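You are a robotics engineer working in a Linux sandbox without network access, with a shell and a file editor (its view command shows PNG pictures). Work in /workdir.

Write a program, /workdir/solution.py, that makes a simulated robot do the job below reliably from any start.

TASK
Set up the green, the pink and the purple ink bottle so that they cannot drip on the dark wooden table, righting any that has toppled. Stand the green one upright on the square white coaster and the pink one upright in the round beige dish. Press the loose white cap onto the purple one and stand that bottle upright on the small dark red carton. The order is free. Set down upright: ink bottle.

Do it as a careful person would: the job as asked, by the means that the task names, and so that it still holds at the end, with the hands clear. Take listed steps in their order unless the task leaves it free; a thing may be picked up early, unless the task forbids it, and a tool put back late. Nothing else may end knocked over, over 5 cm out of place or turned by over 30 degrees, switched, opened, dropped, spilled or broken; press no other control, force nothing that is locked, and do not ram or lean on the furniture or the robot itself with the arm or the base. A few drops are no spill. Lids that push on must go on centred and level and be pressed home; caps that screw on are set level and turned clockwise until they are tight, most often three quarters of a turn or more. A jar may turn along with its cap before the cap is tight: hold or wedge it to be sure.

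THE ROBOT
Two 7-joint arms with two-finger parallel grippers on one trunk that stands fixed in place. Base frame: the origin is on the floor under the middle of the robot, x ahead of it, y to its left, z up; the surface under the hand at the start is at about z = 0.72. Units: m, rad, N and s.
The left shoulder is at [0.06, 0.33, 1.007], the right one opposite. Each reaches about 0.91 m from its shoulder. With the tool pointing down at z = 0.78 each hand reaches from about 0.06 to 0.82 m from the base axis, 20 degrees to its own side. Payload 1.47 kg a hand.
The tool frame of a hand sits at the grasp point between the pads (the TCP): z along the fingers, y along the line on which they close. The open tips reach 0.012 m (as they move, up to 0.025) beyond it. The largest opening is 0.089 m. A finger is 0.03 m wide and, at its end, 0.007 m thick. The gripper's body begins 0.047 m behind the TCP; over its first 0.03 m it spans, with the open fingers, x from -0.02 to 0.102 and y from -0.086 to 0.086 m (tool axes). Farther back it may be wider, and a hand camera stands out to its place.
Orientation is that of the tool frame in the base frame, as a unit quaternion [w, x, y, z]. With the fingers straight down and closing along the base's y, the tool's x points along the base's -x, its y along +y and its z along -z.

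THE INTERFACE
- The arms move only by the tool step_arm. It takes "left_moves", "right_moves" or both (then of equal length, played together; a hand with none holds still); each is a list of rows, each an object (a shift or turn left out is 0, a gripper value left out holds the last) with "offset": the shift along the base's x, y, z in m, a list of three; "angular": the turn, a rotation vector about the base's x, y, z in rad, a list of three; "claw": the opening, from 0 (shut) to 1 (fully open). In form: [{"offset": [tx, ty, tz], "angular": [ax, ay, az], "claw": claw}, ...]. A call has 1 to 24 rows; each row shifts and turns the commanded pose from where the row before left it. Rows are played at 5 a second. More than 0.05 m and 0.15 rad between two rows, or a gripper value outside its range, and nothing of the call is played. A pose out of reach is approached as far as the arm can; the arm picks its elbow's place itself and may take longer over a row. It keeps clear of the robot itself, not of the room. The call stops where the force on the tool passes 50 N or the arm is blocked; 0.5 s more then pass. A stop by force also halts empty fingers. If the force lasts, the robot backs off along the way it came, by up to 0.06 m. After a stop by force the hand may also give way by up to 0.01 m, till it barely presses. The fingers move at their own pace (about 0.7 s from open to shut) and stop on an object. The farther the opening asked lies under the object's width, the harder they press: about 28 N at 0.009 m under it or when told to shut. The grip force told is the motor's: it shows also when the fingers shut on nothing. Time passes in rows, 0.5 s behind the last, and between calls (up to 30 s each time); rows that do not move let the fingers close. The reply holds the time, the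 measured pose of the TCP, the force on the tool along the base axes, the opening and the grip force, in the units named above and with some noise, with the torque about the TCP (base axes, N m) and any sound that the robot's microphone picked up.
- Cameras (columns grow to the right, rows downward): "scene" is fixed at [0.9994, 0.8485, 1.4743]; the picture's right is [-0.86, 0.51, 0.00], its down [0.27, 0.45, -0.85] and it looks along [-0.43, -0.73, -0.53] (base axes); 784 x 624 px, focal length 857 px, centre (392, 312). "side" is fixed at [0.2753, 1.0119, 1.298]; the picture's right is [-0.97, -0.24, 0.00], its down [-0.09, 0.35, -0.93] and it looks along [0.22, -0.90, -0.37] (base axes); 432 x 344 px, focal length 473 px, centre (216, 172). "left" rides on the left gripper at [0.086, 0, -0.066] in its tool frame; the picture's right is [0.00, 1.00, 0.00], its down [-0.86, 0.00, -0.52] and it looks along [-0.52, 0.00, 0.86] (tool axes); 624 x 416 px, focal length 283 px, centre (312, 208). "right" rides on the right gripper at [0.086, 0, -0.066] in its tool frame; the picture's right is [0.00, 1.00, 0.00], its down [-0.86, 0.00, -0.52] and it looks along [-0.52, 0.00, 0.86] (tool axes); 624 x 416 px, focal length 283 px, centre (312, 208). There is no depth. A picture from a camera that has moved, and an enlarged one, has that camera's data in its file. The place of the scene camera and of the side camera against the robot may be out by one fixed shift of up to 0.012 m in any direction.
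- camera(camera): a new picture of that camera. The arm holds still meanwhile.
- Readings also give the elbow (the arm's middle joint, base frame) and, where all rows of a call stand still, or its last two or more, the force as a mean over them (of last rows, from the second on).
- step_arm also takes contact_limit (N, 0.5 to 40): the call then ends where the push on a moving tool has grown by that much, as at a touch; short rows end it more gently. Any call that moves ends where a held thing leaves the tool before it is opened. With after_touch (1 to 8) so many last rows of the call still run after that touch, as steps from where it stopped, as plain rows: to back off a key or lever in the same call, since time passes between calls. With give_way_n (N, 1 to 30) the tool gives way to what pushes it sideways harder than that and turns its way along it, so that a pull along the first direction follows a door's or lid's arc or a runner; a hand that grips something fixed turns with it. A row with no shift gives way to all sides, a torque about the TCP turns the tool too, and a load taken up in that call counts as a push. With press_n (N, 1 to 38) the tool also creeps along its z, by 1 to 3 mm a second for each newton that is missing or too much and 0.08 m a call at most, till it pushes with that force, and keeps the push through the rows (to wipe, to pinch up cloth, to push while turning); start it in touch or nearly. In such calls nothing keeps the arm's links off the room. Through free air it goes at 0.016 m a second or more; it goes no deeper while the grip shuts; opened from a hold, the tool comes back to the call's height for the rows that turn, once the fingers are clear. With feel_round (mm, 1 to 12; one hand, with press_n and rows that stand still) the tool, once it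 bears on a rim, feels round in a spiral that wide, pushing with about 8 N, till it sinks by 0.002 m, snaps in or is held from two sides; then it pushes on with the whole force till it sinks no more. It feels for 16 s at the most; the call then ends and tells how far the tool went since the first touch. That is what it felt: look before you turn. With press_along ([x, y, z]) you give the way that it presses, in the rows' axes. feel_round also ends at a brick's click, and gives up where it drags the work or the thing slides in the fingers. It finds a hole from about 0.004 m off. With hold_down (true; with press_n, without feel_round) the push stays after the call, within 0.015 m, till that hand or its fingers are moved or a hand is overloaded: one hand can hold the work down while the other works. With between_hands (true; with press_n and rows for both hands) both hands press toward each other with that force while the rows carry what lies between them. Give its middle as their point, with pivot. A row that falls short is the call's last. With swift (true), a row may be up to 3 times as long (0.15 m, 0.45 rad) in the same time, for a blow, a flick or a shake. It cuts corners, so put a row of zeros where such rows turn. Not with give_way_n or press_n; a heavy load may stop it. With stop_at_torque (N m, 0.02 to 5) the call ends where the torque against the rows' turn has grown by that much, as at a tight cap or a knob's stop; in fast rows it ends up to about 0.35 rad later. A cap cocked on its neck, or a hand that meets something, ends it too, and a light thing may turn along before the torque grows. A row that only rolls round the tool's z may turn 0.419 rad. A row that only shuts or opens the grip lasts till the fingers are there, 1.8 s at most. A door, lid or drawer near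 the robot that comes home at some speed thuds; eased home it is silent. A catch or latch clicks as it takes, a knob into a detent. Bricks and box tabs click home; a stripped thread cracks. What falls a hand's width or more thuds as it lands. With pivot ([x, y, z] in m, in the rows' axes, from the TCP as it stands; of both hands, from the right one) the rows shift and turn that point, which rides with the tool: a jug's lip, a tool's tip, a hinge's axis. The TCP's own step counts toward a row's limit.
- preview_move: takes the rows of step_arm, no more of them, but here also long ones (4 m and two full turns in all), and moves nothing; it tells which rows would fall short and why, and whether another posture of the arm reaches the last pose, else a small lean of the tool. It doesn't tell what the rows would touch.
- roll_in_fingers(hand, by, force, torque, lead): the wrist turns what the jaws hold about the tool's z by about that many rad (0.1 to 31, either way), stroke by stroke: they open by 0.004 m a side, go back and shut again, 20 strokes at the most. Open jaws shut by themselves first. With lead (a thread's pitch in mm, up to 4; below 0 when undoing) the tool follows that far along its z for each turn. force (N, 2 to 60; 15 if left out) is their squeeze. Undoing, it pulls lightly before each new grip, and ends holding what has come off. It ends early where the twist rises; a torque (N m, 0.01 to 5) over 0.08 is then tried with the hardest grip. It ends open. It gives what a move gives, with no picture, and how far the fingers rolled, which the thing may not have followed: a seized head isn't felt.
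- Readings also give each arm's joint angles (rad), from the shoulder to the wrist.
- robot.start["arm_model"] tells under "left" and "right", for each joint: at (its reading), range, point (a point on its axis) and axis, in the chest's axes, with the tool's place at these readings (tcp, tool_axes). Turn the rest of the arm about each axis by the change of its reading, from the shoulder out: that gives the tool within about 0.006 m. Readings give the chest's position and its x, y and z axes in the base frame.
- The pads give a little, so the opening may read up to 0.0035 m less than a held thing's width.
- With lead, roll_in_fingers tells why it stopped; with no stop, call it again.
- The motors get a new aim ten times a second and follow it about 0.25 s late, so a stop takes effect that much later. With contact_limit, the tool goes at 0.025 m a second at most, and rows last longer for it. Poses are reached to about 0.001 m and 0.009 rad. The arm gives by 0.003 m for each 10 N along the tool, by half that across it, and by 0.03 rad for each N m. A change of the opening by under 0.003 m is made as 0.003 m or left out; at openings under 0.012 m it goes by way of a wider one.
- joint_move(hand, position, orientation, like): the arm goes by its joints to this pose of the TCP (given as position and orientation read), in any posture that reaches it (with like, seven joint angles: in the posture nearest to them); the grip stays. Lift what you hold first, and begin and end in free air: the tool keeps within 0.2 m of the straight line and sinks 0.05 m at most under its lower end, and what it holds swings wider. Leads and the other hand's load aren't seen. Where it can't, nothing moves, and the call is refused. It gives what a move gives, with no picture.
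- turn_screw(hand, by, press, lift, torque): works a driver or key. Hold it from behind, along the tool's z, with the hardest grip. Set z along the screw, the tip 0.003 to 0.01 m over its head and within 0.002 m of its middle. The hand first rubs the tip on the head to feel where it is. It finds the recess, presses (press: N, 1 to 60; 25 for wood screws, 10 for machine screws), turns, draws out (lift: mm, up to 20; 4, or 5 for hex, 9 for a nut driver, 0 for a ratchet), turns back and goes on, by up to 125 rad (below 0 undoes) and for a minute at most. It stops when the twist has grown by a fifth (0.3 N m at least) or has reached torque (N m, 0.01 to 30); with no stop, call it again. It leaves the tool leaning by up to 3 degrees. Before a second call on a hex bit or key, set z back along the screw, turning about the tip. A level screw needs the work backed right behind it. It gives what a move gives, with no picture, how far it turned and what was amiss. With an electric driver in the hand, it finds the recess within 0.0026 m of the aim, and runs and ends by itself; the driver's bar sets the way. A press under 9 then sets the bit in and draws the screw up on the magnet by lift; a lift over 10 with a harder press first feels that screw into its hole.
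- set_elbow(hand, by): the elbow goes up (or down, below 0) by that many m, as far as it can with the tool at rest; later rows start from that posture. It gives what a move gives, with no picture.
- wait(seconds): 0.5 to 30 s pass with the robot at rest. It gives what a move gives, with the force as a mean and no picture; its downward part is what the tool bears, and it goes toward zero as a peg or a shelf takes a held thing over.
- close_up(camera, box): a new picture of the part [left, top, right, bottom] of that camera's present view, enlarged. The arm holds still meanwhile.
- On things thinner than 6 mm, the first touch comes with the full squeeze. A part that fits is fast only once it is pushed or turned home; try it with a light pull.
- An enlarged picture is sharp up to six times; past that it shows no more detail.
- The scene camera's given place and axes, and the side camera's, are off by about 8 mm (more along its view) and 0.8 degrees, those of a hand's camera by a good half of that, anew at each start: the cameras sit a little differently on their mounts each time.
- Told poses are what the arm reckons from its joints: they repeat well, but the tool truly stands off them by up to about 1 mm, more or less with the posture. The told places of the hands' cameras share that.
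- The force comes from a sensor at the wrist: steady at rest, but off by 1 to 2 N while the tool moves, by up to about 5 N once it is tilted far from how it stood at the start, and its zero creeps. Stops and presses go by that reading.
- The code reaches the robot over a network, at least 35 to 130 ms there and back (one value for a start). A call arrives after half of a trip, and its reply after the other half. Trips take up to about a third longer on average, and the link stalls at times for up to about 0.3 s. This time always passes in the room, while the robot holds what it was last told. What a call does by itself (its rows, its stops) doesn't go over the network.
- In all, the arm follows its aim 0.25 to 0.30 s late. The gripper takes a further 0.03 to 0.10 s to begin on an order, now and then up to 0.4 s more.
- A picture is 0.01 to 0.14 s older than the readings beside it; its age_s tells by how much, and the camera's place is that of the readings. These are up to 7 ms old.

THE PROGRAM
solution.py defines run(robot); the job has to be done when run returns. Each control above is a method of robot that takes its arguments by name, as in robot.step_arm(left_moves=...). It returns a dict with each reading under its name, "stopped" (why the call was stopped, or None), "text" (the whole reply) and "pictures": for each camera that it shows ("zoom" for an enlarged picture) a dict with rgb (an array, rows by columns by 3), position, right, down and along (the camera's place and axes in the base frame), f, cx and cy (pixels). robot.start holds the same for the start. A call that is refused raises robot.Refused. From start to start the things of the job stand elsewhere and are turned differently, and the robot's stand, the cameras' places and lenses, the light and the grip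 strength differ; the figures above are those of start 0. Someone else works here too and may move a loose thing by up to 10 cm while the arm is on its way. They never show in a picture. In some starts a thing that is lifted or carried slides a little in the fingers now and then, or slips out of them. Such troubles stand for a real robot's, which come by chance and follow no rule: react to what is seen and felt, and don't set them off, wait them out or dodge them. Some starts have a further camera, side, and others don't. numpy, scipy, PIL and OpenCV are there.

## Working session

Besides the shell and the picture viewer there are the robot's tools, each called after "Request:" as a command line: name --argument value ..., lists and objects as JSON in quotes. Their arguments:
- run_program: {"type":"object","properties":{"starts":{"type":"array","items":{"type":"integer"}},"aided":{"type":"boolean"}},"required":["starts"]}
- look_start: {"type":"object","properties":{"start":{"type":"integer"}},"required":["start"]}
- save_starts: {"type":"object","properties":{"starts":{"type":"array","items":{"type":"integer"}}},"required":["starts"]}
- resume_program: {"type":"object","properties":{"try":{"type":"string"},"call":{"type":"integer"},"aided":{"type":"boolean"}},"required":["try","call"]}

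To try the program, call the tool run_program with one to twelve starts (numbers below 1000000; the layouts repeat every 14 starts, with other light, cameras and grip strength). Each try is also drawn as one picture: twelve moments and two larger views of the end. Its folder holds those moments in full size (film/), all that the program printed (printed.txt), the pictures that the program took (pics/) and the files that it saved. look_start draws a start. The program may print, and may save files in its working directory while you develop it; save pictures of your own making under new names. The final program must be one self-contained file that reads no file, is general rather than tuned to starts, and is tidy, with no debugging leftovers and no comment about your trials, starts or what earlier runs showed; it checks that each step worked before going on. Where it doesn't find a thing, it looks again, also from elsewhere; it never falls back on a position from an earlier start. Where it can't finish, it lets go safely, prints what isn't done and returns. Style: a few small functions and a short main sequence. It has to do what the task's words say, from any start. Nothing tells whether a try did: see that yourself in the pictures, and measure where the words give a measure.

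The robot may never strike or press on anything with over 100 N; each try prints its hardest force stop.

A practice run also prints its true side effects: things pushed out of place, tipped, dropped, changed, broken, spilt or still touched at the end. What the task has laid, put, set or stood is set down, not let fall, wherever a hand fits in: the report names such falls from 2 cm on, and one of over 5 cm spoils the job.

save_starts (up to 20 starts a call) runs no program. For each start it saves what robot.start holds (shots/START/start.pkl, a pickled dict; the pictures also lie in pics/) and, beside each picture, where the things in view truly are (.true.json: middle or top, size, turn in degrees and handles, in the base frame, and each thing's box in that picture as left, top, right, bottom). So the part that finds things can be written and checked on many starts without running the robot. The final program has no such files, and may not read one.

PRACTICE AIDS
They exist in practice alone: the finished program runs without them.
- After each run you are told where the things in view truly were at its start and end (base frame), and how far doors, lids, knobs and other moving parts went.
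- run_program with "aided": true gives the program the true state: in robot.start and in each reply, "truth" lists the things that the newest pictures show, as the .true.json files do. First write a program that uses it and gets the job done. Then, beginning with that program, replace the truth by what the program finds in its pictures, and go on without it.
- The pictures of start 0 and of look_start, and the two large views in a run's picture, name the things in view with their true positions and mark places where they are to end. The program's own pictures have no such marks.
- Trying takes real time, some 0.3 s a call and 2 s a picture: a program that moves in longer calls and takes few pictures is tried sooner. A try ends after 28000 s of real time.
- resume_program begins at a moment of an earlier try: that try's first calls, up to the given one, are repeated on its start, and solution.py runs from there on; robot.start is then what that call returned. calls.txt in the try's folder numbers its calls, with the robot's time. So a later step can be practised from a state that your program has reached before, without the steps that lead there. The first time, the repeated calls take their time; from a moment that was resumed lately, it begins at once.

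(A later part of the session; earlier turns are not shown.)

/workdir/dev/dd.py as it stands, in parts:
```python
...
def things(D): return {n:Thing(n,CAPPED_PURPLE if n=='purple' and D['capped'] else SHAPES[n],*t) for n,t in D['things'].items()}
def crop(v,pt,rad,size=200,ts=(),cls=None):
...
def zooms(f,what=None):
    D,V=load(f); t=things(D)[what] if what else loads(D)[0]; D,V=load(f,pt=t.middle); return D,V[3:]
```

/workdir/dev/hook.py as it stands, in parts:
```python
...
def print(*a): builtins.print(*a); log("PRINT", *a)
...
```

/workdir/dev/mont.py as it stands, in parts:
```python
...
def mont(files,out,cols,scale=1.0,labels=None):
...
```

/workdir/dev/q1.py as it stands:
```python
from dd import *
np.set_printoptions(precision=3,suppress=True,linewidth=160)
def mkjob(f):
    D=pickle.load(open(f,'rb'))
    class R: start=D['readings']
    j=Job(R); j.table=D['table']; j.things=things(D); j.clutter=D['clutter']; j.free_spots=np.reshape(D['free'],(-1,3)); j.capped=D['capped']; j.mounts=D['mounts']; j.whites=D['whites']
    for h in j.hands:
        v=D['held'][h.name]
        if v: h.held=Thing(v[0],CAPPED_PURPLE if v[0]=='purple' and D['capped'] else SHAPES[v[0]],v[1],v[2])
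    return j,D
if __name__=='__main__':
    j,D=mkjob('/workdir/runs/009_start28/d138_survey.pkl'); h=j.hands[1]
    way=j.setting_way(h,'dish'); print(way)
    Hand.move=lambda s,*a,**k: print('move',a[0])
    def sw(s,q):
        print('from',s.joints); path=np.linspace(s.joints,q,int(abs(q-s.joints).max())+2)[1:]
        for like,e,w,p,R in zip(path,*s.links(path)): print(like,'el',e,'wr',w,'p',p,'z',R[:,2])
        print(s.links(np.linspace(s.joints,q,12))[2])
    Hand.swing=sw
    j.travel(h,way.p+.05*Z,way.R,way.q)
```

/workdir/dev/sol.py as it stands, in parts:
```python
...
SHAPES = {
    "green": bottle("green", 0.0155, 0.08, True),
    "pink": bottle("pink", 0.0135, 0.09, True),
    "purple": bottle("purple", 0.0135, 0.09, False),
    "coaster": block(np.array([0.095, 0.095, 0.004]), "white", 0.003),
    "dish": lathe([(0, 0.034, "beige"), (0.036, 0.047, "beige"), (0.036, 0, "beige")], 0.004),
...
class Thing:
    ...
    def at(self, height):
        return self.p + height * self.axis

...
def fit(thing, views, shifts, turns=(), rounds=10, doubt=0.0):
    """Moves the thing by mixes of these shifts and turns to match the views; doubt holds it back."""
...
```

```bash
cd /workdir/dev; cat p3_job.py
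```

```text
# ---------------------------------------------------------------- planning

@dataclass
class Way:
    """A pose of the tool, the arm's posture for it, and the room that it leaves round the hand."""
    cost: float
    p: np.ndarray
    R: np.ndarray
    q: np.ndarray
    gap: float


@dataclass
class Plan:
    cost: float
    hand: Hand
    grip: Thing
    taking: Way
    setting: Way


def grip_of(thing, angle, height, depth=0.007):
    """The thing in the tool's frame, held at this height, its axis this many degrees off the wrist."""
    R = spin(Y, np.radians(180 - angle))
    return replace(thing, p=Z * depth - height * R[:, 2], R=R)


def setting_grips(thing):
    """Grips with which the thing can be set down upright, each with its drawback."""
    if thing.name == "cap":
        choices = [(0, 0.007, 0), (12, 0.007, 0.3), (-12, 0.007, 0.3), (88, 0.017, 3), (-88, 0.017, 3)]
        return [(grip_of(thing, angle, height, 0.019), cost) for angle, height, cost in choices]
    top = thing.shape.height - 0.022 * (thing.shape is not SHAPES["purple"])
    return [(grip_of(thing, side * angle, top - below), 0.2 * (not 20 <= angle <= 65) + 5 * below)
            for side in (1, -1) for angle in (5, 20, 35, 50, 65, 78, 88) for below in (0.015, 0.026)]


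def passing_grips(thing):
    """Grips near a bottle's base that leave the top free for the other hand."""
    return [(grip_of(thing, side * angle, height), 1.5 + abs(height - 0.028) * 30 + abs(angle - 100) / 100)
            for side in (1, -1) for angle in (70, 85, 100, 112, 125) for height in np.arange(4, 37, 8) / 1000]


def fetching_grips(cap):
    """Slanted grips with the fingers' corners that get a lying cap out of a tight spot."""
    choices = [(30, -0.011, 0.04), (45, -0.006, 0.032), (60, -0.003, 0.027),
               (150, 0.027, 0.04), (135, 0.021, 0.032), (120, 0.017, 0.027)]
    return [(grip_of(cap, side * angle, height, depth), 6) for side in (1, -1) for angle, height, depth in choices]


def can_stand(grip):
    """Whether the gripped thing's base sticks out beyond the fingers."""
    corners = np.array([(x, 0, z) for x in (-0.015, 0.015) for z in (0, FINGER_TIP)])
    return ((corners - grip.p) @ grip.axis).min() > -0.003


def tool_pose(grip, p, axis, near):
    """The tool's pose, turned least from near, that puts the gripped thing's base and axis here."""
    R = along(axis, near @ grip.axis) @ near
    return p - R @ grip.p, R


def stance(hand, grip, p, axis, obstacles, floor=0.0):
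    """The cheapest ways for the hand to have a thing at this place, which may rest on a floor."""
    opening = 2 * grip.shape.radius + 0.008
    boxes = hand_boxes(opening)
    R = along(axis) @ spin(Z, np.arange(24) * np.pi / 12) @ grip.R.T
    back = kept_above(floor, p - R @ grip.p, R, opening)
    p = p - R @ grip.p - back[:, None] * R[:, :, 2]
    cost, q = hand.best_postures(p, R, obstacles, hand.joints if hand.held else None)
    usable = (cost < 5) & (back < (0.0045 if grip.name == "cap" else 0.0175))
    usable &= lowest(p, R, boxes[1:]) > obstacles.table + 0.005
    usable &= hand.best_postures(p - STAND_OFF * R[:, :, 2], R, obstacles, q)[0] < 30
    ways = []
    for i in np.flatnonzero(usable):
        gap = obstacles.gap(p[i], R[i], boxes)
        crowding = 3 * np.exp(-gap / 0.004) + 0.5 * np.exp(-gap / 0.012)
        ways.append(Way(cost[i] + 20 * back[i] + crowding, p[i], R[i], q[i], gap))
    return sorted(ways, key=lambda way: way.cost)[:3]


def opening_for(thing, gap):
    return 2 * thing.shape.radius + 0.008 + np.clip(gap - 0.004, 0, 0.014)


# ---------------------------------------------------------------- the job

# The left hand's survey: x, y, height over the table, heading, lean. It rests at the last one.
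VIEWPOINTS = np.array([(0.50, 0.07, 0.31, -0.09, 0.58), (0.72, 0.08, 0.27, -0.17, 0.38),
                       (0.62, 0.28, 0.28, -1.4, 0.91), (0.45, 0.29, 0.31, -0.61, 0.85)])


class Job:
    def __init__(self, robot):
        self.robot, self.readings = robot, dict(robot.start)
        self.hands = left, right = [Hand(robot, name, self.readings) for name in SIGN]
        left.other, right.other = right, left
        self.table, self.mounts, self.whites = 0.72, None, None
        self.things, self.clutter, self.free_spots = {}, np.empty((0, 3)), None
        self.capped, self.setbacks = False, 0

    # ---- moving

    def obstacles(self, hand, *but):
        things = [thing.points[::2] for name, thing in self.things.items() if name not in but]
        return Obstacles(np.concatenate([self.clutter, *things, *hand.other.parts(5)]), self.table)

    def free_route(self, hand, q, boxes, obstacles):
        """Postures from over the hand's place to over that of q; a load goes no higher than it must."""
        def room(route):
            _, wrists, ps, Rs = hand.links(np.linspace(route[:-1], route[1:], 32 // len(route)).reshape(-1, 7))
            return min(0.02, lowest(ps, Rs, boxes).min() - self.table, obstacles.distance(wrists).min() - 0.06,
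                       *(obstacles.gap(*pose, boxes) for pose in zip(ps, Rs)))

        levels = self.table + (np.arange(0.03, 0.34, 0.015) if hand.held else np.arange(0.24, 0.03, -0.02))
        ends = np.stack([hand.raised(end, levels, obstacles) for end in (hand.joints, q)], axis=1)
        route = max((hand.route(*pair, obstacles) for pair in ends), key=room)
        if room(route) < 0.008:
            bows = [hand.route(*pair, obstacles, RANDOM.normal(0.04 * Z, 0.06)) for pair in RANDOM.choice(ends, 30)]
            route = max([route, *bows], key=room)
        if room(route) < -0.004:
            raise Trouble(f"the {hand.name} hand has no free way")
        return route

    def travel(self, hand, p, R, like=None, opening=None):
        """Up, across and, after a check of the scene, down to a pose."""
        obstacles, boxes = self.obstacles(hand), hand_boxes(max(hand.width, opening or 0), hand.held)
        (strain,), (q,) = hand.best_postures(p[None], R[None], obstacles, like, 3)
        if np.isinf(strain):
            raise Trouble(f"the {hand.name} hand cannot reach that far")
        route = self.free_route(hand, q, boxes, obstacles)
        up, over = hand.links(route[[0, -1]])[2]
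        if up[2] > hand.pose[0][2] + 0.003:
            hand.move(up)
        for posture in route[1:]:
            hand.swing(hand.joints, posture)
        if opening is not None:
            hand.set_fingers(opening)
        if over[2] > p[2] + 0.003:
            if p[2] < self.table + 0.2:
                self.check_scene()
            hand.move(p, R, contact_limit=8)

    def visit(self, hand, viewpoint):
        x, y, height, yaw, lean = viewpoint
        p = np.array([x, hand.sign * y, self.table + height])
        if np.linalg.norm(hand.pose[0] - p) > 0.005:
            self.travel(hand, p, leaning(hand.sign * yaw, lean))

    def rest(self, hand):
        self.visit(hand, VIEWPOINTS[-1])

    # ---- looking

    def picture(self, camera):
        parts = [part for hand in self.hands for part in hand.parts(2)]
        return View(camera, self.robot.camera(camera=camera)["pictures"][camera], parts)

    def develop(self, views):
        return [view.develop(self.mounts[view.camera], self.whites[view.camera]) for view in views]

    def tour(self):
        """Pictures from the survey's viewpoints, a little different each time."""
        shifts = bool(self.mounts) * RANDOM.uniform(-1, 1, (4, 5)) * [0.02, 0.02, 0, 0.15, 0.05]
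        shifts[-1] = 0
        free = [hand for hand in self.hands if not hand.held]
        views = [self.picture(hand.name) for hand in self.hands if hand.held]
        for hand in free:
            self.rest(hand)
        for hand in free:
            hand.set_fingers(0.02)
            for viewpoint in (VIEWPOINTS + shifts)[2 * (len(free) < 2):]:
                self.visit(hand, viewpoint)
                views.append(self.picture(hand.name))
        return views + [self.picture("scene")]

    def survey(self):
        """Looks from all round and finds every thing that is not in a hand."""
        views = self.tour()
        if not self.mounts:
            first = [View(name, picture) for name, picture in self.robot.start["pictures"].items() if name in SIGN]
            self.mounts, self.table = calibrate(first + views, self.table)
            self.whites = {name: np.median([white_of(v.rgb) for v in views if v.camera == name], axis=0)
                           for name in self.mounts}
        views, cells = self.develop(views), grid(self.table)
        volume = colour_volume(views, cells)
        held = [hand.held.name for hand in self.hands if hand.held]
        before, self.things = self.things, {}
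        for name, shape in SHAPES.items():
            if name in held or name == "cap" and self.capped:
                continue
            if held and name in before and not vacated(before[name], views):
                self.things[name] = before[name]
                continue
            shape = CAPPED_PURPLE if name == "purple" and self.capped else shape
            thing = find(name, shape, views, volume, cells, self.table, list(self.things.values()), before.get(name))
            if name == "cap" and "purple" in self.things:
                thing = max(thing, self.cap_on_top(views), key=lambda cap: merit(cap, views))
            if merit(thing, views) > 0.35:
                self.things[name] = thing
        if not held:
            self.clutter, self.free_spots = carve(views, cells, self.things.values())

    def cap_on_top(self, views):
        purple = self.things["purple"]
        return fit(Thing("cap", SHAPES["cap"], purple.at(0.09), purple.R), views, purple.R.T[:2] * 0.0015)

    def check_scene(self):
        """Makes sure that nothing has been moved; returns the pictures."""
        views = self.develop([self.picture(camera) for camera in ("left", "right", "scene")])
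        for name, thing in self.things.items():
            if vacated(thing, views):
                raise Trouble(f"the {name} is not where it was")
        return views

    def look(self, point, radius):
        """Enlarged pictures of a place, after a check of the whole scene."""
        close = []
        for view in self.check_scene():
            size, centre = np.array(view.rgb.shape[1::-1]), view.project(point)
            distance = np.linalg.norm(point - view.p)
            if (centre > 0).all() and (centre < size).all():
                half = radius * view.f / distance
                box = np.r_[np.maximum(centre - half, 0), np.minimum(centre + half, size)]
                reply = self.robot.close_up(camera=view.camera, box=[int(edge) for edge in box])
                nearer = [part for part in view.blinds if np.linalg.norm(part.mean(0) - view.p) < distance + 0.005]
                close.append(View(view.camera, reply["pictures"]["zoom"], nearer))
        if not close:
            raise Trouble("no camera sees the place")
        return self.develop(close)

    def look_at(self, thing):
        return self.look(thing.middle, 0.02 + 0.55 * thing.shape.height)

    def refit(self, name, views):
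        """Corrects a resting thing's place on the level where it is known to rest."""
        old = self.things[name]
        turns = [] if old.upright else [Z * 0.002 / old.shape.height]
        new = fit(old, views, [X * 0.002, Y * 0.002], turns, doubt=0.004)
        if np.linalg.norm(new.p - old.p) > 0.008 or not shows(new, views):
            del self.things[name]
            raise Trouble(f"the {name} does not look as expected")
        self.things[name] = new
        return new

    def refit_load(self, hand, views):
        """Finds out whether a held bottle has slid or turned in the fingers."""
        (p, R), load = hand.pose, hand.load
        seen = fit(load, views, R.T[::2] * 0.005, [R[:, 1] * 0.12], doubt=0.025)
        if gain(load, seen.p[None], seen.R[None], views)[0] > 0.06:
            hand.held = seen.gripped(p, R)

    # ---- planning

    def cheapest(self, choices):
        """The cheapest way or plan; after setbacks, chance has a say."""
        return min(choices, key=lambda choice: choice.cost + 0.4 * self.setbacks * RANDOM.random(), default=None)

    def seat(self, support):
        """Where a thing's base belongs on this support (None: on the bare table)."""
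        if support is None:
            return self.free_spots[0]
        return self.things[support].at(0.005 if support == "dish" else self.things[support].shape.height)

    def meeting(self, giver):
        """Base and axis of a bottle that this hand holds out to the other."""
        return np.array([0.53, 0.04 * giver.sign, self.table + 0.18]), unit(np.array([0, -giver.sign, 0.48]))

    def plans(self, thing, hand, grips, p, axis, support=None):
        """The ways for this hand to take the thing and bring its base and axis there."""
        here, there = self.obstacles(hand, thing.name), self.obstacles(hand, thing.name, support)
        floor = 0 if hand.other.held else thing.points[:, 2].min()
        for grip, drawback in grips:
            takings = stance(hand, grip, thing.p, thing.axis, here, floor)
            for taking, setting in itertools.product(takings, takings and stance(hand, grip, p, axis, there)):
                cost = drawback + taking.cost + setting.cost + 0.03 * effort(taking.q, setting.q)
                yield Plan(cost, hand, grip, taking, setting)

    def best_plan(self, thing, support):
        """The cheapest plan for either hand; what lies may be taken to be handed over or put aside."""
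        plans = []
        for hand in self.hands:
            plans += self.plans(thing, hand, setting_grips(thing), self.seat(support), Z, support)
            if not thing.upright and thing.name in PLACES:
                plans += self.plans(thing, hand, passing_grips(thing), *self.meeting(hand))
            elif not thing.upright:
                plans += self.plans(thing, hand, fetching_grips(thing), self.seat(None) + 0.15 * Z, thing.axis)
        return self.cheapest(plans)

    def setting_way(self, hand, support):
        way = self.cheapest(stance(hand, hand.held, self.seat(support), Z, self.obstacles(hand, support)))
        return way if way and way.gap > 0 and can_stand(hand.held) else None

    def pressing_way(self):
        """The plan that puts shut fingertips on the tip of the purple bottle's cap."""
        tip = Thing("cap", SHAPES["cap"], Z * (FINGER_TIP + 0.022), spin(Y, np.pi))
        return self.cheapest(Plan(way.cost, hand, tip, way, way) for hand in self.hands
                             for way in stance(hand, tip, self.seat("purple"), Z, self.obstacles(hand, "cap", "purple")))

    # ---- acting

    def take(self, plan, thing):
        """Grips a thing that rests or that the other hand holds out."""
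        hand, giver, way = plan.hand, plan.hand.other, plan.taking
        opening = opening_for(thing, way.gap)
        self.travel(hand, way.p - STAND_OFF * way.R[:, 2], way.R, way.q, opening)
        views = self.look_at(thing)
        if giver.held:
            self.refit_load(giver, views)
            if np.linalg.norm(giver.load.middle - thing.middle) > 0.008:
                raise Trouble(f"the {thing.name} has slid in the fingers")
        thing = giver.load if giver.held else self.refit(thing.name, views)
        p, R = tool_pose(plan.grip, thing.p, thing.axis, way.R)
        if not giver.held:
            p = p - R[:, 2] * kept_above(thing.points[:, 2].min(), p, R, opening)
        hand.move(p - 0.055 * R[:, 2], R)
        hand.engaged = opening
        hand.move_exactly(p, R, contact_limit=6)
        self.check_scene()
        hand.grip(thing)
        self.things.pop(thing.name, None)
        if giver.held:
            giver.let_go()
            self.rest(giver)

    def hand_over(self, giver, support):
        way = self.cheapest(stance(giver, giver.held, *self.meeting(giver), self.obstacles(giver)))
        if way is None:
            raise Trouble(f"the {giver.held.name} can be neither set down nor handed over")
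        self.travel(giver, way.p, way.R, way.q)
        self.refit_load(giver, self.look_at(giver.load))
        giver.engaged, load = opening_for(giver.held, 0.03), giver.load
        plan = self.cheapest(self.plans(load, giver.other, setting_grips(load), self.seat(support), Z, support))
        if plan is None or plan.taking.gap < 0.001:
            raise Trouble(f"the other hand cannot get at the {load.name}")
        self.take(plan, load)

    def set_down(self, hand, support, way):
        """Stands the held thing on the support, lets go and sees that it stands."""
        p, R = way.p, way.R
        name, hover = hand.held.name, Z * (0.05 if support == "dish" else 0.025)
        self.travel(hand, p + hover, R, way.q)
        for _ in range(4):
            views = self.look(self.seat(support) + hover * (name != "cap"), 0.09)
            if support:
                self.refit(support, views)
            if name != "cap":
                self.refit_load(hand, views)
            aim, (p, R) = p, tool_pose(hand.held, self.seat(support), Z, R)
            if np.linalg.norm(p - aim) < 0.005 and hand.load.axis[2] > np.cos(0.05):
                break
            hand.move(p + hover, R)
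        else:
            raise Trouble(f"the {name} keeps sliding in the fingers")
        hand.move_exactly(p + 0.008 * Z, R, contact_limit=5)
        if not hand.touch_down(0.02):
            raise Trouble(f"the {name} found no footing")
        self.check_scene()
        load = hand.load
        self.things[name] = replace(load, p=np.r_[load.p[:2], self.seat(support)[2]], R=np.eye(3))
        hand.engaged = opening_for(load, way.gap)
        hand.let_go()
        self.refit(name, self.look_at(load))
        self.rest(hand)

    def put_aside(self, hand):
        """Stands the load on a free patch of the table, or lays it there if it is shut."""
        held, obstacles = hand.held, self.obstacles(hand)
        standing = [(spot, Z) for spot in self.free_spots if can_stand(held)]
        lying = [(spot + 0.02 * Z - heading(a) * held.shape.height / 2, heading(a))
                 for spot in self.free_spots for a in range(6) if held.shape is not SHAPES["purple"]]
        for places in (standing, lying):
            way = self.cheapest(way for place in places for way in stance(hand, held, *place, obstacles)
                                if obstacles.gap(way.p, way.R, hand_boxes(hand.width + 0.008, held)) > 0.004)
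            if way:
                break
        else:
            raise Trouble(f"there is no place for the {held.name}")
        self.travel(hand, way.p + 0.035 * Z, way.R, way.q)
        hand.play([{"offset": [0, 0, -0.003]}] * 20, contact_limit=3)
        hand.let_go()

    def ease_out(self, thing):
        """Drags a lying thing lengthwise out of a tight spot, with shut fingertips on its back."""
        r, length, plans = thing.shape.radius, thing.shape.height, []
        for hand in self.hands:
            obstacles = self.obstacles(hand, thing.name)
            for side, stroke, share, aside in itertools.product(
                    (1, -1), (-0.045, 0.045), (0.12, 0.3, 0.5), (-0.006, 0, 0.006)):
                R = leaning(np.arctan2(thing.axis[1], thing.axis[0]) + side * np.pi / 2, 0)
                p, shift = thing.at(share * length) + (r + FINGER_TIP) * Z + aside * R[:, 0], stroke * thing.axis
                gap = min(obstacles.gap(p + t * shift, R, hand_boxes(0)) for t in (0, 0.5, 1))
                room = obstacles.tree.query(thing.at((stroke > 0) * length) + np.outer((0.5, 1), shift))[0].min() - r
                (strain,), (q,) = hand.best_postures(p[None], R[None], obstacles)
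                way = Way(strain + np.exp(-gap / 0.004) + np.exp(-room / 0.008) + 10 * stroke, p, R, q, gap)
                plans.append(Plan(way.cost, hand, thing, way, replace(way, p=p + shift)))
        plan = self.cheapest(plans)
        hand, way = plan.hand, plan.taking
        if plan.cost > 5 or abs(thing.axis[2]) > 0.1:
            return False
        self.travel(hand, way.p + 0.05 * Z, way.R, way.q, 0)
        p = way.p + self.refit(thing.name, self.look_at(thing)).middle - thing.middle
        hand.move_exactly(p + 0.008 * Z, way.R, contact_limit=5)
        if hand.touch_down(0.02):
            hand.play([{"offset": [0, 0, -0.001]}] + [{"offset": ((plan.setting.p - way.p) / 10).tolist()}] * 10,
                      contact_limit=12)
        hand.move(hand.pose[0] + 0.05 * Z)
        return True

    def press_cap(self):
        """Presses the cap straight down until it snaps on, if it sits centred."""
        plan = self.pressing_way()
        if plan is None:
            raise Trouble("the cap is out of reach")
        hand, way = plan.hand, plan.taking
        self.travel(hand, way.p + 0.025 * Z, way.R, way.q, 0.02)
        views = self.look(self.seat("purple"), 0.06)
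        purple = self.refit("purple", views)
        cap = self.things["cap"] = self.cap_on_top(list(registered(views, purple)) or views)
        if not shows(cap, views):
            raise Trouble("the cap is not on the bottle")
        if np.linalg.norm((cap.p - purple.p)[:2]) > 0.0016:
            return self.rest(hand)
        hand.set_fingers(0)
        hand.move_exactly(cap.at(0.022 + FINGER_TIP + 0.007), way.R, contact_limit=5)
        if not hand.touch_down(0.013):
            raise Trouble("the fingers did not meet the cap")
        (p, R), sent = hand.pose, np.zeros(6)
        while not self.capped and sent[2] > -0.045 and self.readings[hand.name + "_ft_force"][2] < 42:
            drift = np.r_[(p - hand.pose[0])[:2] * 0.7, -0.002, rotvec(R @ hand.pose[1].T) * 0.5]
            reply = hand.play([{"offset": drift[:3].tolist(), "angular": drift[3:].tolist()}, {}])
            sent += drift
            self.capped = any(sound in str(reply.get("heard")) for sound in ("snap", "click"))
            if reply["stopped"] or hand.pose[0][2] < p[2] - 0.008:
                break
        hand.play([{"offset": (-sent[:3] / 3).tolist(), "angular": (-sent[3:] / 3).tolist()}] * 3)
        hand.move(p + 0.04 * Z, R)
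        if not self.capped:
            raise Trouble("the cap did not snap on")
        del self.things["cap"]
        self.things["purple"] = replace(purple, shape=CAPPED_PURPLE)
        self.rest(hand)

    # ---- deciding

    def stands_on(self, name, support, slack):
        if name not in self.things or support not in self.things:
            return False
        off = self.things[name].p - self.seat(support)
        return self.things[name].upright and np.linalg.norm(off[:2]) < slack and abs(off[2]) < 0.008

    def undone(self):
        bottles = [name for name in ("pink", "green", "purple") if not self.stands_on(name, PLACES[name], 0.017)]
        return bottles + ["cap"] * (not self.capped)

    def destination(self, name):
        """The purple bottle stays on the table (None) until it has its cap."""
        return "purple" if name == "cap" else None if name == "purple" and not self.capped else PLACES[name]

    def next_moves(self):
        """What could be moved now, in the order preferred."""
        things, undone = self.things, self.undone()
        if "purple" in things and not self.capped:
            pressing = things["purple"].upright and self.pressing_way()
            yield "cap" if pressing and pressing.cost < 3 else "purple"
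        yield from (name for name in ("pink", "green") if name in undone)
        if self.capped and "purple" in undone:
            # on the carton it would stand in the way to a pink bottle that lies beside the carton
            if "pink" not in undone or not {"pink", "purple", "carton"} <= set(things):
                yield "purple"
            elif min(("purple", "carton"), key=lambda n: np.linalg.norm(things[n].p - things["pink"].middle)) == "purple":
                yield "purple"

    def choose_plan(self):
        """The first plan that leaves ample room, or else the cheapest; and a thing that lies too tight."""
        plans, stuck = [], None
        for name in self.next_moves():
            if {name, self.destination(name)} <= {None, *self.things}:
                plan = self.best_plan(self.things[name], self.destination(name))
                if plan and min(plan.taking.gap, plan.setting.gap) > 0.006:
                    return plan, None
                if (plan is None or plan.taking.gap < 0.002) and not self.things[name].upright:
                    stuck = self.things[name]
                plans += [plan] * bool(plan)
        plan = self.cheapest(plans)
        return plan, stuck if plan is None or plan.taking.gap < 0.002 else None

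    def deliver(self, hand):
        """Brings the load one step on: to its place, to the other hand, or aside if neither works."""
        support = self.destination(hand.held.name)
        known = support in {None, *self.things}
        way = known and self.setting_way(hand, support)
        if self.setbacks > 2 or hand.held.name == "cap" and way is None:
            self.put_aside(hand)
            self.survey()
        elif not known:
            raise Trouble(f"the {support} is not in sight")
        elif way:
            self.set_down(hand, support, way)
        else:
            self.hand_over(hand, support)

    def advance(self):
        """Does the next piece of the job."""
        for hand in self.hands:
            if hand.held:
                return self.deliver(hand)
        if self.stands_on("cap", "purple", 0.0016):
            return self.press_cap()
        plan, stuck = self.choose_plan()
        if stuck and self.ease_out(stuck):
            return self.survey()
        if plan is None or plan.cost > 15:
            raise Trouble("no safe move is in sight")
        self.take(plan, self.things[plan.grip.name])
        self.setbacks = 0

    def back_off(self):
        """After trouble: frees empty fingers and lifts a load clear."""
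        self.setbacks += 1
        for hand in self.hands:
            try:
                if hand.held and hand.load.points[:, 2].min() < self.table + 0.13:
                    hand.move(hand.pose[0] + 0.04 * Z)
                elif hand.engaged and not hand.held:
                    hand.let_go()
            except (Trouble, self.robot.Refused) as trouble:
                print("While backing off:", trouble)


def run(robot):
    job = Job(robot)
    for _ in range(16):
        try:
            job.survey()
            if not job.undone():
                print("All three bottles stand in their places and the purple one is capped.")
                return
            for _ in range(16):
                if job.undone():
                    job.advance()
        except (Trouble, robot.Refused) as trouble:
            print("Looking again:", trouble)
            job.back_off()
    try:
        for hand in job.hands:
            if hand.held:
                job.put_aside(hand)
            job.rest(hand)
    except (Trouble, robot.Refused) as trouble:
        print("While letting go:", trouble)
    print("Not done:", ", ".join(job.undone()) or "the last check")
```

```bash
cd /workdir/dev; cat hook.py; echo ------; cat drill.py; echo ------; cat dd.py; echo -----; cat lg.sh; echo ----; cat q11.py; ls ../runs | tail -30
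```

```text
# ======== development logging (not part of the final program)
import builtins, time, pickle, traceback
LOG = open("log.txt", "w")
STATE = {}
def log(*a): builtins.print("%6.1f" % STATE["job"].readings.get("clock", 0) if "job" in STATE else "", *a, file=LOG, flush=True)
def print(*a): builtins.print(*a); log("PRINT", *a)
def mm(v): return np.round(np.asarray(v) * 1e3, 1).tolist()
TRUE_NAME = {"green": "ink refill", "pink": "ink refill", "purple": "ink refill", "cap": "ink refill cap", "coaster": "coaster blank", "dish": "sorting dish", "carton": "gems carton"}
def err(t):
    T = [x for x in STATE.get("truth", []) if x["name"] == TRUE_NAME[t.name]]
    if not T: return ""
    c = t.at((t.shape.height - .022) / 2) if t.name in PLACES and t.shape is not SHAPES["purple"] else t.middle
    x = min(T, key=lambda x: np.linalg.norm(c - x["centre"]))
    return "err %s tilt %d/%d" % (mm(c - x["centre"]), np.degrees(np.arccos(np.clip(t.axis[2], -1, 1))), x["tilt"])
def desc(t): return "%s p%s a%s %s" % (t.name, np.round(t.p, 4).tolist(), np.round(t.axis, 2).tolist(), err(t))
def wrap(cls, name, before=None, after=None):
    f = getattr(cls, name)
    def g(self, *a, **k):
        if before: before(self, *a, **k)
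        r = f(self, *a, **k)
        if after: after(self, r, *a, **k)
        return r
    setattr(cls, name, g)
class Spy:
    def __init__(s, r): s.r = r; s.n = 0; s.Refused = r.Refused; s.start = r.start
    def __getattr__(s, name):
        def call(**k):
            s.n += 1; r = getattr(s.r, name)(**k)
            if name == "camera" and r.get("truth"):
                if k["camera"] == "left": STATE["truth"] = []
                STATE["truth"] = STATE.get("truth", []) + list(r["truth"])
            if name in ("camera", "close_up"):
                STATE["last"] = (STATE.get("last", []) + [(s.n, k["camera"], dict(list(r["pictures"].values())[0], readings={a: b for a, b in STATE["job"].readings.items() if a[:4] in ("left", "righ")}))])[-9:]
            if name == "preview_move" and any("fall short" in x for x in r): log("  #%d preview" % s.n, r["text"][:150])
            if name in ("step_arm", "joint_move"):
                h = k.get("hand") or ("left" if "left_moves" in k else "right")
                log("  #%d" % s.n, name[:5], h[0], len(k.get(h + "_moves", [])), r[h + "_position"], "F", r[h + "_ft_force"], "w", r[h + "_gripper_width"], "q", np.round(r[h + "_joint angles"], 1).tolist(), "dq %.2f" % abs(np.array(k["like"]) - r[h + "_joint angles"]).max() if "like" in k else "", "el", np.round(r[h + "_elbow"], 2).tolist(), r.get("heard") or "", (r["stopped"] or "")[:70])
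            return r
        return call
def pdesc(pl):
    if pl is None: return "none"
    g = pl.grip; hd = lambda R: np.degrees(np.arctan2(R[0, 1], -R[1, 1]))
    return "%s %s cost %.1f a%d h%d hd%d/%d gap%d/%d" % (g.name, pl.hand.name, pl.cost, round(np.degrees(np.arctan2(g.axis[0], -g.axis[2]))), round(-(g.p - Z * .007) @ g.axis * 1e3), hd(pl.taking.R), hd(pl.setting.R), pl.taking.gap * 1e3, pl.setting.gap * 1e3)
def dump(tag):
    j = STATE["job"]
    pickle.dump(dict(last=STATE["last"], things={n: (t.p, t.R) for n, t in j.things.items()}, clutter=np.float32(j.clutter), free=j.free_spots, table=j.table, mounts=j.mounts, whites=j.whites, capped=j.capped,
                     readings={k: v for k, v in j.readings.items() if k not in ("pictures", "truth")}, held={h.name: h.held and (h.held.name, h.held.p, h.held.R) for h in j.hands}), open("d%03d_%s.pkl" % (j.robot.n, tag), "wb"))
def surveyed(j, r):
    log("SURVEY table %.4f" % j.table, "undone", j.undone()); dump("survey")
    for t in j.things.values(): log("   ", desc(t), "merit %.2f" % STATE["merit"].get(t.name, -9))
wrap(Job, "__init__", after=lambda j, r, robot: STATE.update(job=j, merit={}))
wrap(Job, "survey", after=surveyed)
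wrap(Job, "look", after=lambda j, r, *a: STATE["last"].__setitem__(slice(None), STATE["last"][-3 - len(r):]) or dump("look"))
wrap(Job, "best_plan", after=lambda j, r, *a: log("PLAN", pdesc(r)))
wrap(Job, "take", before=lambda j, pl, t: log("taking", pdesc(pl)))
wrap(Job, "refit", after=lambda j, r, *a: log("refit", desc(r)))
wrap(Job, "cap_on_top", after=lambda j, r, v: merit(r, v) > .2 and log("cap on top", desc(r), "off", mm(r.p - j.things["purple"].at(.09)), "views", len(v), "merit %.2f" % merit(r, v)))
wrap(Job, "refit_load", before=lambda j, h, v: STATE.update(old=h.held), after=lambda j, r, h, v: log("load", desc(h.load), "CHANGED %s" % mm(h.held.middle - STATE["old"].middle) if h.held is not STATE["old"] else ""))
for _n in ("hand_over", "set_down", "press_cap", "back_off", "ease_out", "put_aside"): wrap(Job, _n, before=lambda j, *a, n=_n: log(n.upper()))
_gain = gain
def gain(t, p, R, v):
    g = _gain(t, p, R, v)
    if len(p) == 1: log("gain %.3f" % g[0], mm(p[0] - t.p), "deg %.0f" % np.degrees(np.arccos(min(1, R[0][:, 2] @ t.axis))))
    return g
_find = find
def find(name, shape, views, *a):
    t = _find(name, shape, views, *a); STATE["merit"][name] = merit(t, views)
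    if name == "cap": log("loose cap", desc(t), "merit %.2f" % STATE["merit"][name])
    return t
_vacated = vacated
def vacated(thing, views):
    o = []
    for v in views:
        a, g = v.read(thing.shape, thing.p[None], thing.R[None]); t = v.read(thing.shape, thing.p[None], thing.R[None], 0)[1]
        o.append((a[t > .5].sum() / a.sum(), a[g > 0].sum() / a.sum()))
    r = _vacated(thing, views); o = np.array(o)
    if r or o[:, 0].sum() > max(.2, .35 * o[:, 1].sum()): log("vacated?", thing.name, r, np.round(o, 2).tolist())
    if r: dump("vacated")
    return r
_run = run
def run(robot):
    t0 = time.time()
    try: _run(Spy(robot))
    except Exception: builtins.print(traceback.format_exc()[-900:]); log(traceback.format_exc())
    log("END real %.0f" % (time.time() - t0))
------

# ======== development drill: let the cap fall once, to practise picking it up again
_deliver = Job.deliver
def deliver(j, hand):
    if hand.held.name == "cap" and not STATE.get("dropped"):
        STATE["dropped"] = True
        r = np.random.default_rng(int(j.things["purple"].p[0] * 1e6))
        hand.move(hand.pose[0] + Z * r.uniform(.05, .1), turn(np.r_[r.normal(0, .25, 2), 0]) @ hand.pose[1])
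        hand.held = None; hand.set_fingers(.04)
        raise Trouble("drill: cap let fall")
    return _deliver(j, hand)
Job.deliver = deliver
_undone = Job.undone
Job.undone = lambda j: [] if j.capped else _undone(j)
------
import sys,pickle; sys.path.insert(0,'/workdir/dev')
from sol import *
import sol
from mont import mont
def fingers(cam,p,w=.02):
    if cam=='scene': return ()
    Rc=np.column_stack([p['right'],p['down'],p['along']]); M=np.column_stack([[0,1,0],[-.856,0,-.517],[-.517,0,.856]])
    R=Rc@M.T; t=np.array(p['position'])-R@[.0864,0,-.0668]
    steps=np.array(list(itertools.product((0,1),repeat=3)))
    return [t+(lo+steps*(hi-lo))*[1,sd,1]@R.T for lo,hi in hand_boxes(w)[:4] for sd in (1,-1)]
def blinds(r,pt=None,cam=None):
    P=[part for h in SIGN for part in Hand(None,h,r).parts(2)]
    return P if pt is None else [x for x in P if np.linalg.norm(x.mean(0)-cam)<np.linalg.norm(pt-cam)+.005]
def load(f,n=None,pt=None):
    D=pickle.load(open(f,'rb')); L=D['last'][-n:] if n else D['last']
    V=[View(c,p,blinds(p.get('readings',D['readings']),pt,np.array(p['position']))).develop(D['mounts'][c],D['whites'][c]) for _,c,p in L]
    return D,V
def things(D): return {n:Thing(n,CAPPED_PURPLE if n=='purple' and D['capped'] else SHAPES[n],*t) for n,t in D['things'].items()}
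def crop(v,pt,rad,size=200,ts=(),cls=None):
    c=v.project(np.array(pt)); h=rad*v.f/np.linalg.norm(pt-v.p); s=size/2/h
    M=np.array([[s,0,size/2-s*(c[0]-.5)],[0,s,size/2-s*(c[1]-.5)]])
    src=v.rgb[...,::-1] if cls is None else cv2.cvtColor(np.uint8((v.maps[1:-1,1:-1,COLOUR[cls]]+1)*127),cv2.COLOR_GRAY2BGR)
    im=cv2.warpAffine(np.ascontiguousarray(src),M,(size,size),flags=cv2.INTER_CUBIC)
    for t in ts:
        uv=(v.project(t.points)-c)*s+size/2
        cv2.polylines(im,[np.int32(cv2.convexHull(np.float32(uv)))],True,(0,255,0),1)
    return im
def pose(D,h):
    r=D['readings']; w,x,y,z=r[h+'_orientation']; return np.array(r[h+'_position']),Rotation.from_quat([x,y,z,w]).as_matrix()
def loads(D): return [Thing(v[0],CAPPED_PURPLE if v[0]=='purple' and D['capped'] else SHAPES[v[0]],v[1],v[2]).carried(*pose(D,h)) for h,v in D['held'].items() if v]
def show(v,ts,size=240,cls=None):
    src=v.rgb[...,::-1] if cls is None else cv2.cvtColor(np.uint8((v.maps[1:-1,1:-1,COLOUR[cls]]+1)*127),cv2.COLOR_GRAY2BGR)
    s=size/max(src.shape[:2]); im=cv2.resize(np.ascontiguousarray(src),None,fx=s,fy=s,interpolation=cv2.INTER_AREA)
    for t in ts: cv2.polylines(im,[np.int32(cv2.convexHull(np.float32(v.project(t.points)*s)))],True,(0,255,0),1)
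    return im
def zooms(f,what=None):
    D,V=load(f); t=things(D)[what] if what else loads(D)[0]; D,V=load(f,pt=t.middle); return D,V[3:]
-----
#!/bin/bash
# usage: lg.sh run [from] [to] : high-level log lines
grep -v "^ *[0-9.]*   *#" /workdir/runs/$1/log.txt | grep -v "^ *[0-9.]*     " | grep -v "loose cap" | cut -c1-170 | sed -n "${2:-1},${3:-999}p"
----
from q1 import *
import glob,time
ims=[]
for f in sorted(glob.glob('../runs/016_start203/*survey.pkl'))[:9]:
    D,V=load(f); cells=grid(D['table']); vol=colour_volume(V,cells); T=things(D); t0=time.time()
    c=find('cap',SHAPES['cap'],V,vol,cells,D['table'],[t for n,t in T.items() if n!='cap'])
    fl=settle(replace(c,p=c.at(.018),R=spin(Z,np.pi)@c.R),V,D['table'],.002); up=settle(replace(c,p=c.at(.007),R=np.eye(3)),V,D['table'],.002)
    print(c.p,c.axis,'merit %.2f'%merit(c,V),'flipped %.2f %.2f'%(merit(fl,V),gain(c,fl.p[None],fl.R[None],V)[0]),fl.axis,'up %.2f %.2f'%(merit(up,V),gain(c,up.p[None],up.R[None],V)[0]),'%.1fs'%(time.time()-t0))
    if len(ims)<27: ims+=[crop(v,c.middle,.04,160,[c]) for v in V]
mont(ims,'m0.png',9)
015_start106
015_start107
015_start109
015_start110
015_start111
015_start113
016_start200
016_start201
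016_start202
016_start203
016_start204
016_start205
016_start207
016_start208
016_start209
016_start210
016_start211
016_start213
017_start203
018_start203
019_start114
019_start115
019_start116
019_start117
019_start118
019_start119
019_start120
019_start121
019_start123
019_start124
```

```bash
cd /workdir; ls runs/019_start116 | head -80; cat runs/019_start116/printed.txt | head -60; wc -l runs/019_start116/log.txt
```

```text
calls.txt
d041_survey.pkl
d054_look.pkl
d102_survey.pkl
d120_look.pkl
d139_look.pkl
d153_look.pkl
d173_look.pkl
d191_look.pkl
d212_look.pkl
d225_look.pkl
d243_look.pkl
d261_look.pkl
d279_look.pkl
d292_look.pkl
d311_look.pkl
d329_look.pkl
d343_look.pkl
d367_look.pkl
d383_look.pkl
d402_look.pkl
d421_look.pkl
d435_look.pkl
d453_look.pkl
d472_look.pkl
d488_look.pkl
d506_look.pkl
d543_survey.pkl
d557_look.pkl
d575_look.pkl
d594_look.pkl
d609_look.pkl
d627_look.pkl
d685_survey.pkl
d699_look.pkl
d723_look.pkl
d736_look.pkl
d754_look.pkl
d772_look.pkl
d791_look.pkl
d804_look.pkl
d822_look.pkl
d871_survey.pkl
film
film.png
log.txt
pics
printed.txt
solution.py
Looking again: drill: cap let fall
Looking again: the cap did not snap on
All three bottles stand in their places and the purple one is capped.
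605 runs/019_start116/log.txt
```

```bash
cd /workdir/dev; ./lg.sh 019_start116 | head -120
```

```text
  46.8 SURVEY table 0.7205 undone ['pink', 'green', 'purple', 'cap']
  46.8 PLAN cap left cost 0.4 a0 h19 hd-45/-60 gap30/30
  46.8 taking cap left cost 0.4 a0 h19 hd-45/-60 gap30/30
  87.8 refit cap p[0.5311, 0.0793, 0.7205] a[0.0, 0.0, 1.0] err [1.1, -0.7, 0.5] tilt 0/0
  96.0 PRINT Looking again: drill: cap let fall
  96.0 BACK_OFF
 142.1 SURVEY table 0.7205 undone ['pink', 'green', 'purple', 'cap']
 142.1 PLAN cap right cost 4.0 a-88 h17 hd-62/-120 gap13/30
 142.1 taking cap right cost 4.0 a-88 h17 hd-62/-120 gap13/30
 171.7 refit cap p[0.4776, -0.0684, 0.728] a[-0.46, 0.89, 0.0] err [0.5, -0.6, 1.0] tilt 90/90
 177.3 SET_DOWN
 185.4 refit purple p[0.4381, -0.1282, 0.7205] a[0.0, 0.0, 1.0] err [1.1, -1.2, 0.5] tilt 0/0
 193.6 refit cap p[0.4368, -0.1281, 0.8105] a[0.0, 0.0, 1.0] err [-0.2, -1.1, -0.5] tilt 0/0
 202.9 PRESS_CAP
 212.6 refit purple p[0.4386, -0.1275, 0.7205] a[0.0, 0.0, 1.0] err [1.6, -0.5, 0.5] tilt 0/0
 212.6 cap on top cap p[0.4368, -0.128, 0.8105] a[0.0, 0.0, 1.0] err [-0.2, -1.0, -0.5] tilt 0/0 off [-1.7, -0.4, 0.0] views 3 merit 0.65
 219.2 PLAN cap right cost 1.4 a12 h19 hd0/0 gap6/30
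 219.2 taking cap right cost 1.4 a12 h19 hd0/0 gap6/30
 228.3 refit cap p[0.4377, -0.1276, 0.8105] a[0.0, 0.0, 1.0] err [0.7, -0.6, -0.5] tilt 0/0
 236.8 SET_DOWN
 240.1 refit purple p[0.4384, -0.128, 0.7205] a[0.0, 0.0, 1.0] err [1.4, -1.0, 0.5] tilt 0/0
 246.6 refit cap p[0.4376, -0.1281, 0.8105] a[0.0, 0.0, 1.0] err [0.6, -0.1, -0.5] tilt 0/0
 252.8 PRESS_CAP
 262.6 refit purple p[0.4387, -0.1281, 0.7205] a[0.0, 0.0, 1.0] err [0.7, -0.1, 0.5] tilt 0/0
 262.6 cap on top cap p[0.4365, -0.1285, 0.8105] a[0.0, 0.0, 1.0] err [-0.5, -0.5, -0.5] tilt 0/0 off [-2.2, -0.3, 0.0] views 3 merit 0.62
 269.2 PLAN cap right cost 1.4 a12 h19 hd0/0 gap6/30
 269.2 taking cap right cost 1.4 a12 h19 hd0/0 gap6/30
 278.6 refit cap p[0.4376, -0.1282, 0.8105] a[0.0, 0.0, 1.0] err [0.6, -0.2, -0.5] tilt 0/0
 284.1 SET_DOWN
 287.4 refit purple p[0.4387, -0.1287, 0.7205] a[0.0, 0.0, 1.0] err [0.7, -0.7, 0.5] tilt 0/0
 294.2 refit cap p[0.4376, -0.1276, 0.8105] a[0.0, 0.0, 1.0] err [0.6, -0.6, -0.5] tilt 0/0
 300.5 PLAN cap right cost 1.5 a0 h19 hd-15/0 gap4/30
 300.5 PLAN pink left cost 3.0 a85 h28 hd-9/-75 gap9/30
 300.5 taking pink left cost 3.0 a85 h28 hd-9/-75 gap9/30
 316.0 refit pink p[0.6567, 0.0826, 0.7349] a[0.99, -0.17, -0.0] err [1.0, -0.9, 0.8] tilt 90/90
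 324.6 HAND_OVER
 329.5 gain 0.046 [0.7, -0.4, -1.2] deg 0
 329.5 load pink p[0.5297, 0.0402, 0.9006] a[0.0, -0.9, 0.43] err [-0.1, -0.4, 1.0] tilt 64/64 
 329.5 taking pink right cost 3.1 a65 h75 hd53/44 gap6/16
 338.5 gain 0.026 [0.4, -0.4, -0.6] deg 0
 338.5 load pink p[0.5301, 0.0401, 0.9006] a[0.01, -0.9, 0.43] err [-0.7, -0.5, 1.0] tilt 64/64 
 349.2 SET_DOWN
 359.8 refit dish p[0.4786, 0.1853, 0.7205] a[0.0, 0.0, 1.0] err [-0.4, -0.7, 0.5] tilt 0/0
 359.8 gain 0.007 [0.0, -0.8, -0.3] deg 1
 359.8 load pink p[0.4801, 0.1853, 0.7758] a[0.0, -0.0, 1.0] err [0.2, 0.3, 0.8] tilt 0/0 
 368.3 vacated? dish False [[0.13, 0.26], [0.06, 0.13], [0.03, 0.24]]
 370.9 refit pink p[0.4804, 0.1846, 0.7255] a[0.0, 0.0, 1.0] err [0.4, -0.4, 0.5] tilt 0/0
 380.0 PLAN cap right cost 1.5 a0 h19 hd-15/0 gap4/30
 380.0 PLAN green left cost 0.7 a35 h65 hd-45/-45 gap24/20
 380.0 taking green left cost 0.7 a35 h65 hd-45/-45 gap24/20
 391.2 refit green p[0.6211, 0.1467, 0.7502] a[0.0, 0.0, 1.0] err [1.1, -0.3, 0.2] tilt 0/0
 395.4 vacated? dish False [[0.0, 0.0], [0.24, 0.28], [0.03, 0.04]]
 396.9 SET_DOWN
 404.4 refit coaster p[0.6593, -0.0159, 0.7205] a[0.0, 0.0, 1.0] err [1.3, 0.1, 0.5] tilt 0/0
 404.4 gain 0.013 [-0.9, 0.9, -0.4] deg 1
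 404.4 load green p[0.6588, -0.0162, 0.7492] a[-0.0, -0.01, 1.0] err [0.7, -0.5, 0.2] tilt 0/0 
 412.5 refit green p[0.6594, -0.0158, 0.7245] a[0.0, 0.0, 1.0] err [0.4, 0.2, 0.5] tilt 0/0
 418.9 PLAN cap right cost 1.5 a0 h19 hd-15/0 gap4/30
 418.9 taking cap right cost 1.5 a0 h19 hd-15/0 gap4/30
 429.0 refit cap p[0.4371, -0.1274, 0.8105] a[0.0, 0.0, 1.0] err [0.1, -0.4, -0.5] tilt 0/0
 435.6 SET_DOWN
 439.7 refit purple p[0.4381, -0.1276, 0.7205] a[0.0, 0.0, 1.0] err [1.1, -0.6, 0.5] tilt 0/0
 449.0 refit cap p[0.437, -0.1274, 0.8105] a[0.0, 0.0, 1.0] err [-0.0, -0.4, -0.5] tilt 0/0
 455.2 PRESS_CAP
 464.9 refit purple p[0.4386, -0.1272, 0.7205] a[0.0, 0.0, 1.0] err [1.6, -0.2, 0.5] tilt 0/0
 464.9 cap on top cap p[0.4366, -0.1278, 0.8105] a[0.0, 0.0, 1.0] err [-0.4, -0.8, -0.5] tilt 0/0 off [-1.9, -0.6, 0.0] views 3 merit 0.63
 507.1 cap on top cap p[0.4369, -0.1277, 0.8105] a[0.0, 0.0, 1.0] err [-0.1, -0.7, -0.5] tilt 0/0 off [-1.5, -0.1, 0.0] views 9 merit 0.66
 507.1 SURVEY table 0.7205 undone ['purple', 'cap']
 507.1 PRESS_CAP
 526.2 refit purple p[0.4385, -0.127, 0.7205] a[0.0, 0.0, 1.0] err [1.5, -0.0, 0.5] tilt 0/0
 526.2 cap on top cap p[0.4365, -0.1275, 0.8105] a[0.0, 0.0, 1.0] err [-0.5, -0.5, -0.5] tilt 0/0 off [-1.9, -0.4, 0.0] views 3 merit 0.62
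 533.0 PLAN cap right cost 1.4 a12 h19 hd0/0 gap6/30
 533.0 taking cap right cost 1.4 a12 h19 hd0/0 gap6/30
 542.2 refit cap p[0.4371, -0.1275, 0.8105] a[0.0, 0.0, 1.0] err [0.1, -0.5, -0.5] tilt 0/0
 548.7 SET_DOWN
 552.0 refit purple p[0.4384, -0.1277, 0.7205] a[0.0, 0.0, 1.0] err [1.4, -0.7, 0.5] tilt 0/0
 560.7 refit cap p[0.4395, -0.1287, 0.8105] a[0.0, 0.0, 1.0] err [0.5, -0.7, -0.5] tilt 0/0
 567.0 PRESS_CAP
 576.9 refit purple p[0.4388, -0.1274, 0.7205] a[0.0, 0.0, 1.0] err [1.8, -0.4, 0.5] tilt 0/0
 576.9 cap on top cap p[0.4385, -0.129, 0.8105] a[0.0, 0.0, 1.0] err [-0.5, -1.0, -0.5] tilt 0/0 off [-0.3, -1.6, 0.0] views 3 merit 0.63
 600.2 PRINT Looking again: the cap did not snap on
 600.2 BACK_OFF
 642.8 SURVEY table 0.7205 undone ['purple', 'cap']
 642.8 PLAN cap right cost 5.0 a88 h17 hd17/120 gap5/29
 642.8 taking cap right cost 5.0 a88 h17 hd17/120 gap5/29
 666.3 refit cap p[0.463, -0.1163, 0.728] a[0.96, 0.28, 0.0] err [0.6, -0.2, 1.0] tilt 90/90
 674.8 SET_DOWN
 685.9 refit purple p[0.4376, -0.1277, 0.7205] a[0.0, 0.0, 1.0] err [0.6, -0.7, 0.5] tilt 0/0
 692.3 refit cap p[0.4375, -0.1276, 0.8105] a[0.0, 0.0, 1.0] err [0.5, -0.6, -0.5] tilt 0/0
 698.7 PRESS_CAP
 708.5 refit purple p[0.4382, -0.1274, 0.7205] a[0.0, 0.0, 1.0] err [1.2, -0.4, 0.5] tilt 0/0
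 708.5 cap on top cap p[0.4367, -0.1281, 0.8105] a[0.0, 0.0, 1.0] err [-0.3, -1.1, -0.5] tilt 0/0 off [-1.5, -0.7, 0.0] views 3 merit 0.63
 715.2 PLAN cap right cost 1.4 a12 h19 hd0/0 gap6/30
 715.2 taking cap right cost 1.4 a12 h19 hd0/0 gap6/30
 724.4 refit cap p[0.4374, -0.1276, 0.8105] a[0.0, 0.0, 1.0] err [0.4, -0.6, -0.5] tilt 0/0
 730.8 SET_DOWN
 734.1 refit purple p[0.4383, -0.1277, 0.7205] a[0.0, 0.0, 1.0] err [1.3, -0.7, 0.5] tilt 0/0
 740.8 refit cap p[0.4386, -0.1288, 0.8105] a[0.0, 0.0, 1.0] err [0.6, -0.8, -0.5] tilt 0/0
 747.3 PRESS_CAP
 757.0 refit purple p[0.4395, -0.1292, 0.7205] a[0.0, 0.0, 1.0] err [1.5, -0.2, 0.5] tilt 0/0
 757.0 cap on top cap p[0.4383, -0.129, 0.8105] a[0.0, 0.0, 1.0] err [0.3, -1.0, -0.5] tilt 0/0 off [-1.3, 0.1, 0.0] views 3 merit 0.64
 815.4 SURVEY table 0.7205 undone []
 815.4 PRINT All three bottles stand in their places and the purple one is capped.
 815.4 END real 1617
```

```bash
cd /workdir/dev; cat > q20.py <<'E'
from q1 import *
ims=[]
for f in ['d243','d506','d627']:
    D,V=zooms('../runs/019_start116/%s_look.pkl'%f,'purple'); T=things(D)
    pu=T['purple']; pu=fit(pu,V,[X*.002,Y*.002],doubt=.004)
    cap=fit(Thing("cap", SHAPES["cap"], pu.at(0.09), pu.R), V, pu.R.T[:2] * 0.0015)
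    print(f,pu.p,cap.p,[v.camera for v in V],[np.round(v.p,2) for v in V])
    for v in V: ims.append(crop(v,pu.at(.075),.05,300,[pu,cap]))
    for v in V[:2]: ims.append(crop(v,pu.at(.075),.05,300,[pu,cap],'white'))
mont(ims,'m0.png',5)
E
cat q1.py; python q20.py
```

```text
from dd import *
np.set_printoptions(precision=3,suppress=True,linewidth=160)
def mkjob(f):
    D=pickle.load(open(f,'rb'))
    class R: start=D['readings']
    j=Job(R); j.table=D['table']; j.things=things(D); j.clutter=D['clutter']; j.free_spots=np.reshape(D['free'],(-1,3)); j.capped=D['capped']; j.mounts=D['mounts']; j.whites=D['whites']
    for h in j.hands:
        v=D['held'][h.name]
        if v: h.held=Thing(v[0],CAPPED_PURPLE if v[0]=='purple' and D['capped'] else SHAPES[v[0]],v[1],v[2])
    return j,D
if __name__=='__main__':
    j,D=mkjob('/workdir/runs/009_start28/d138_survey.pkl'); h=j.hands[1]
    way=j.setting_way(h,'dish'); print(way)
    Hand.move=lambda s,*a,**k: print('move',a[0])
    def sw(s,q):
        print('from',s.joints); path=np.linspace(s.joints,q,int(abs(q-s.joints).max())+2)[1:]
        for like,e,w,p,R in zip(path,*s.links(path)): print(like,'el',e,'wr',w,'p',p,'z',R[:,2])
        print(s.links(np.linspace(s.joints,q,12))[2])
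    Hand.swing=sw
    j.travel(h,way.p+.05*Z,way.R,way.q)
d243 [ 0.439 -0.128  0.72 ] [ 0.437 -0.128  0.81 ] ['left', 'right', 'scene'] [array([0.45, 0.29, 1.14]), array([ 0.53, -0.12,  0.95]), array([1.18, 0.04, 1.37])]
d506 [ 0.439 -0.128  0.72 ] [ 0.437 -0.128  0.81 ] ['left', 'right', 'scene'] [array([0.45, 0.29, 1.14]), array([ 0.53, -0.12,  0.95]), array([1.18, 0.04, 1.37])]
d627 [ 0.439 -0.127  0.72 ] [ 0.439 -0.129  0.81 ] ['left', 'right', 'scene'] [array([0.45, 0.29, 1.14]), array([ 0.53, -0.12,  0.95]), array([1.18, 0.04, 1.37])]
```

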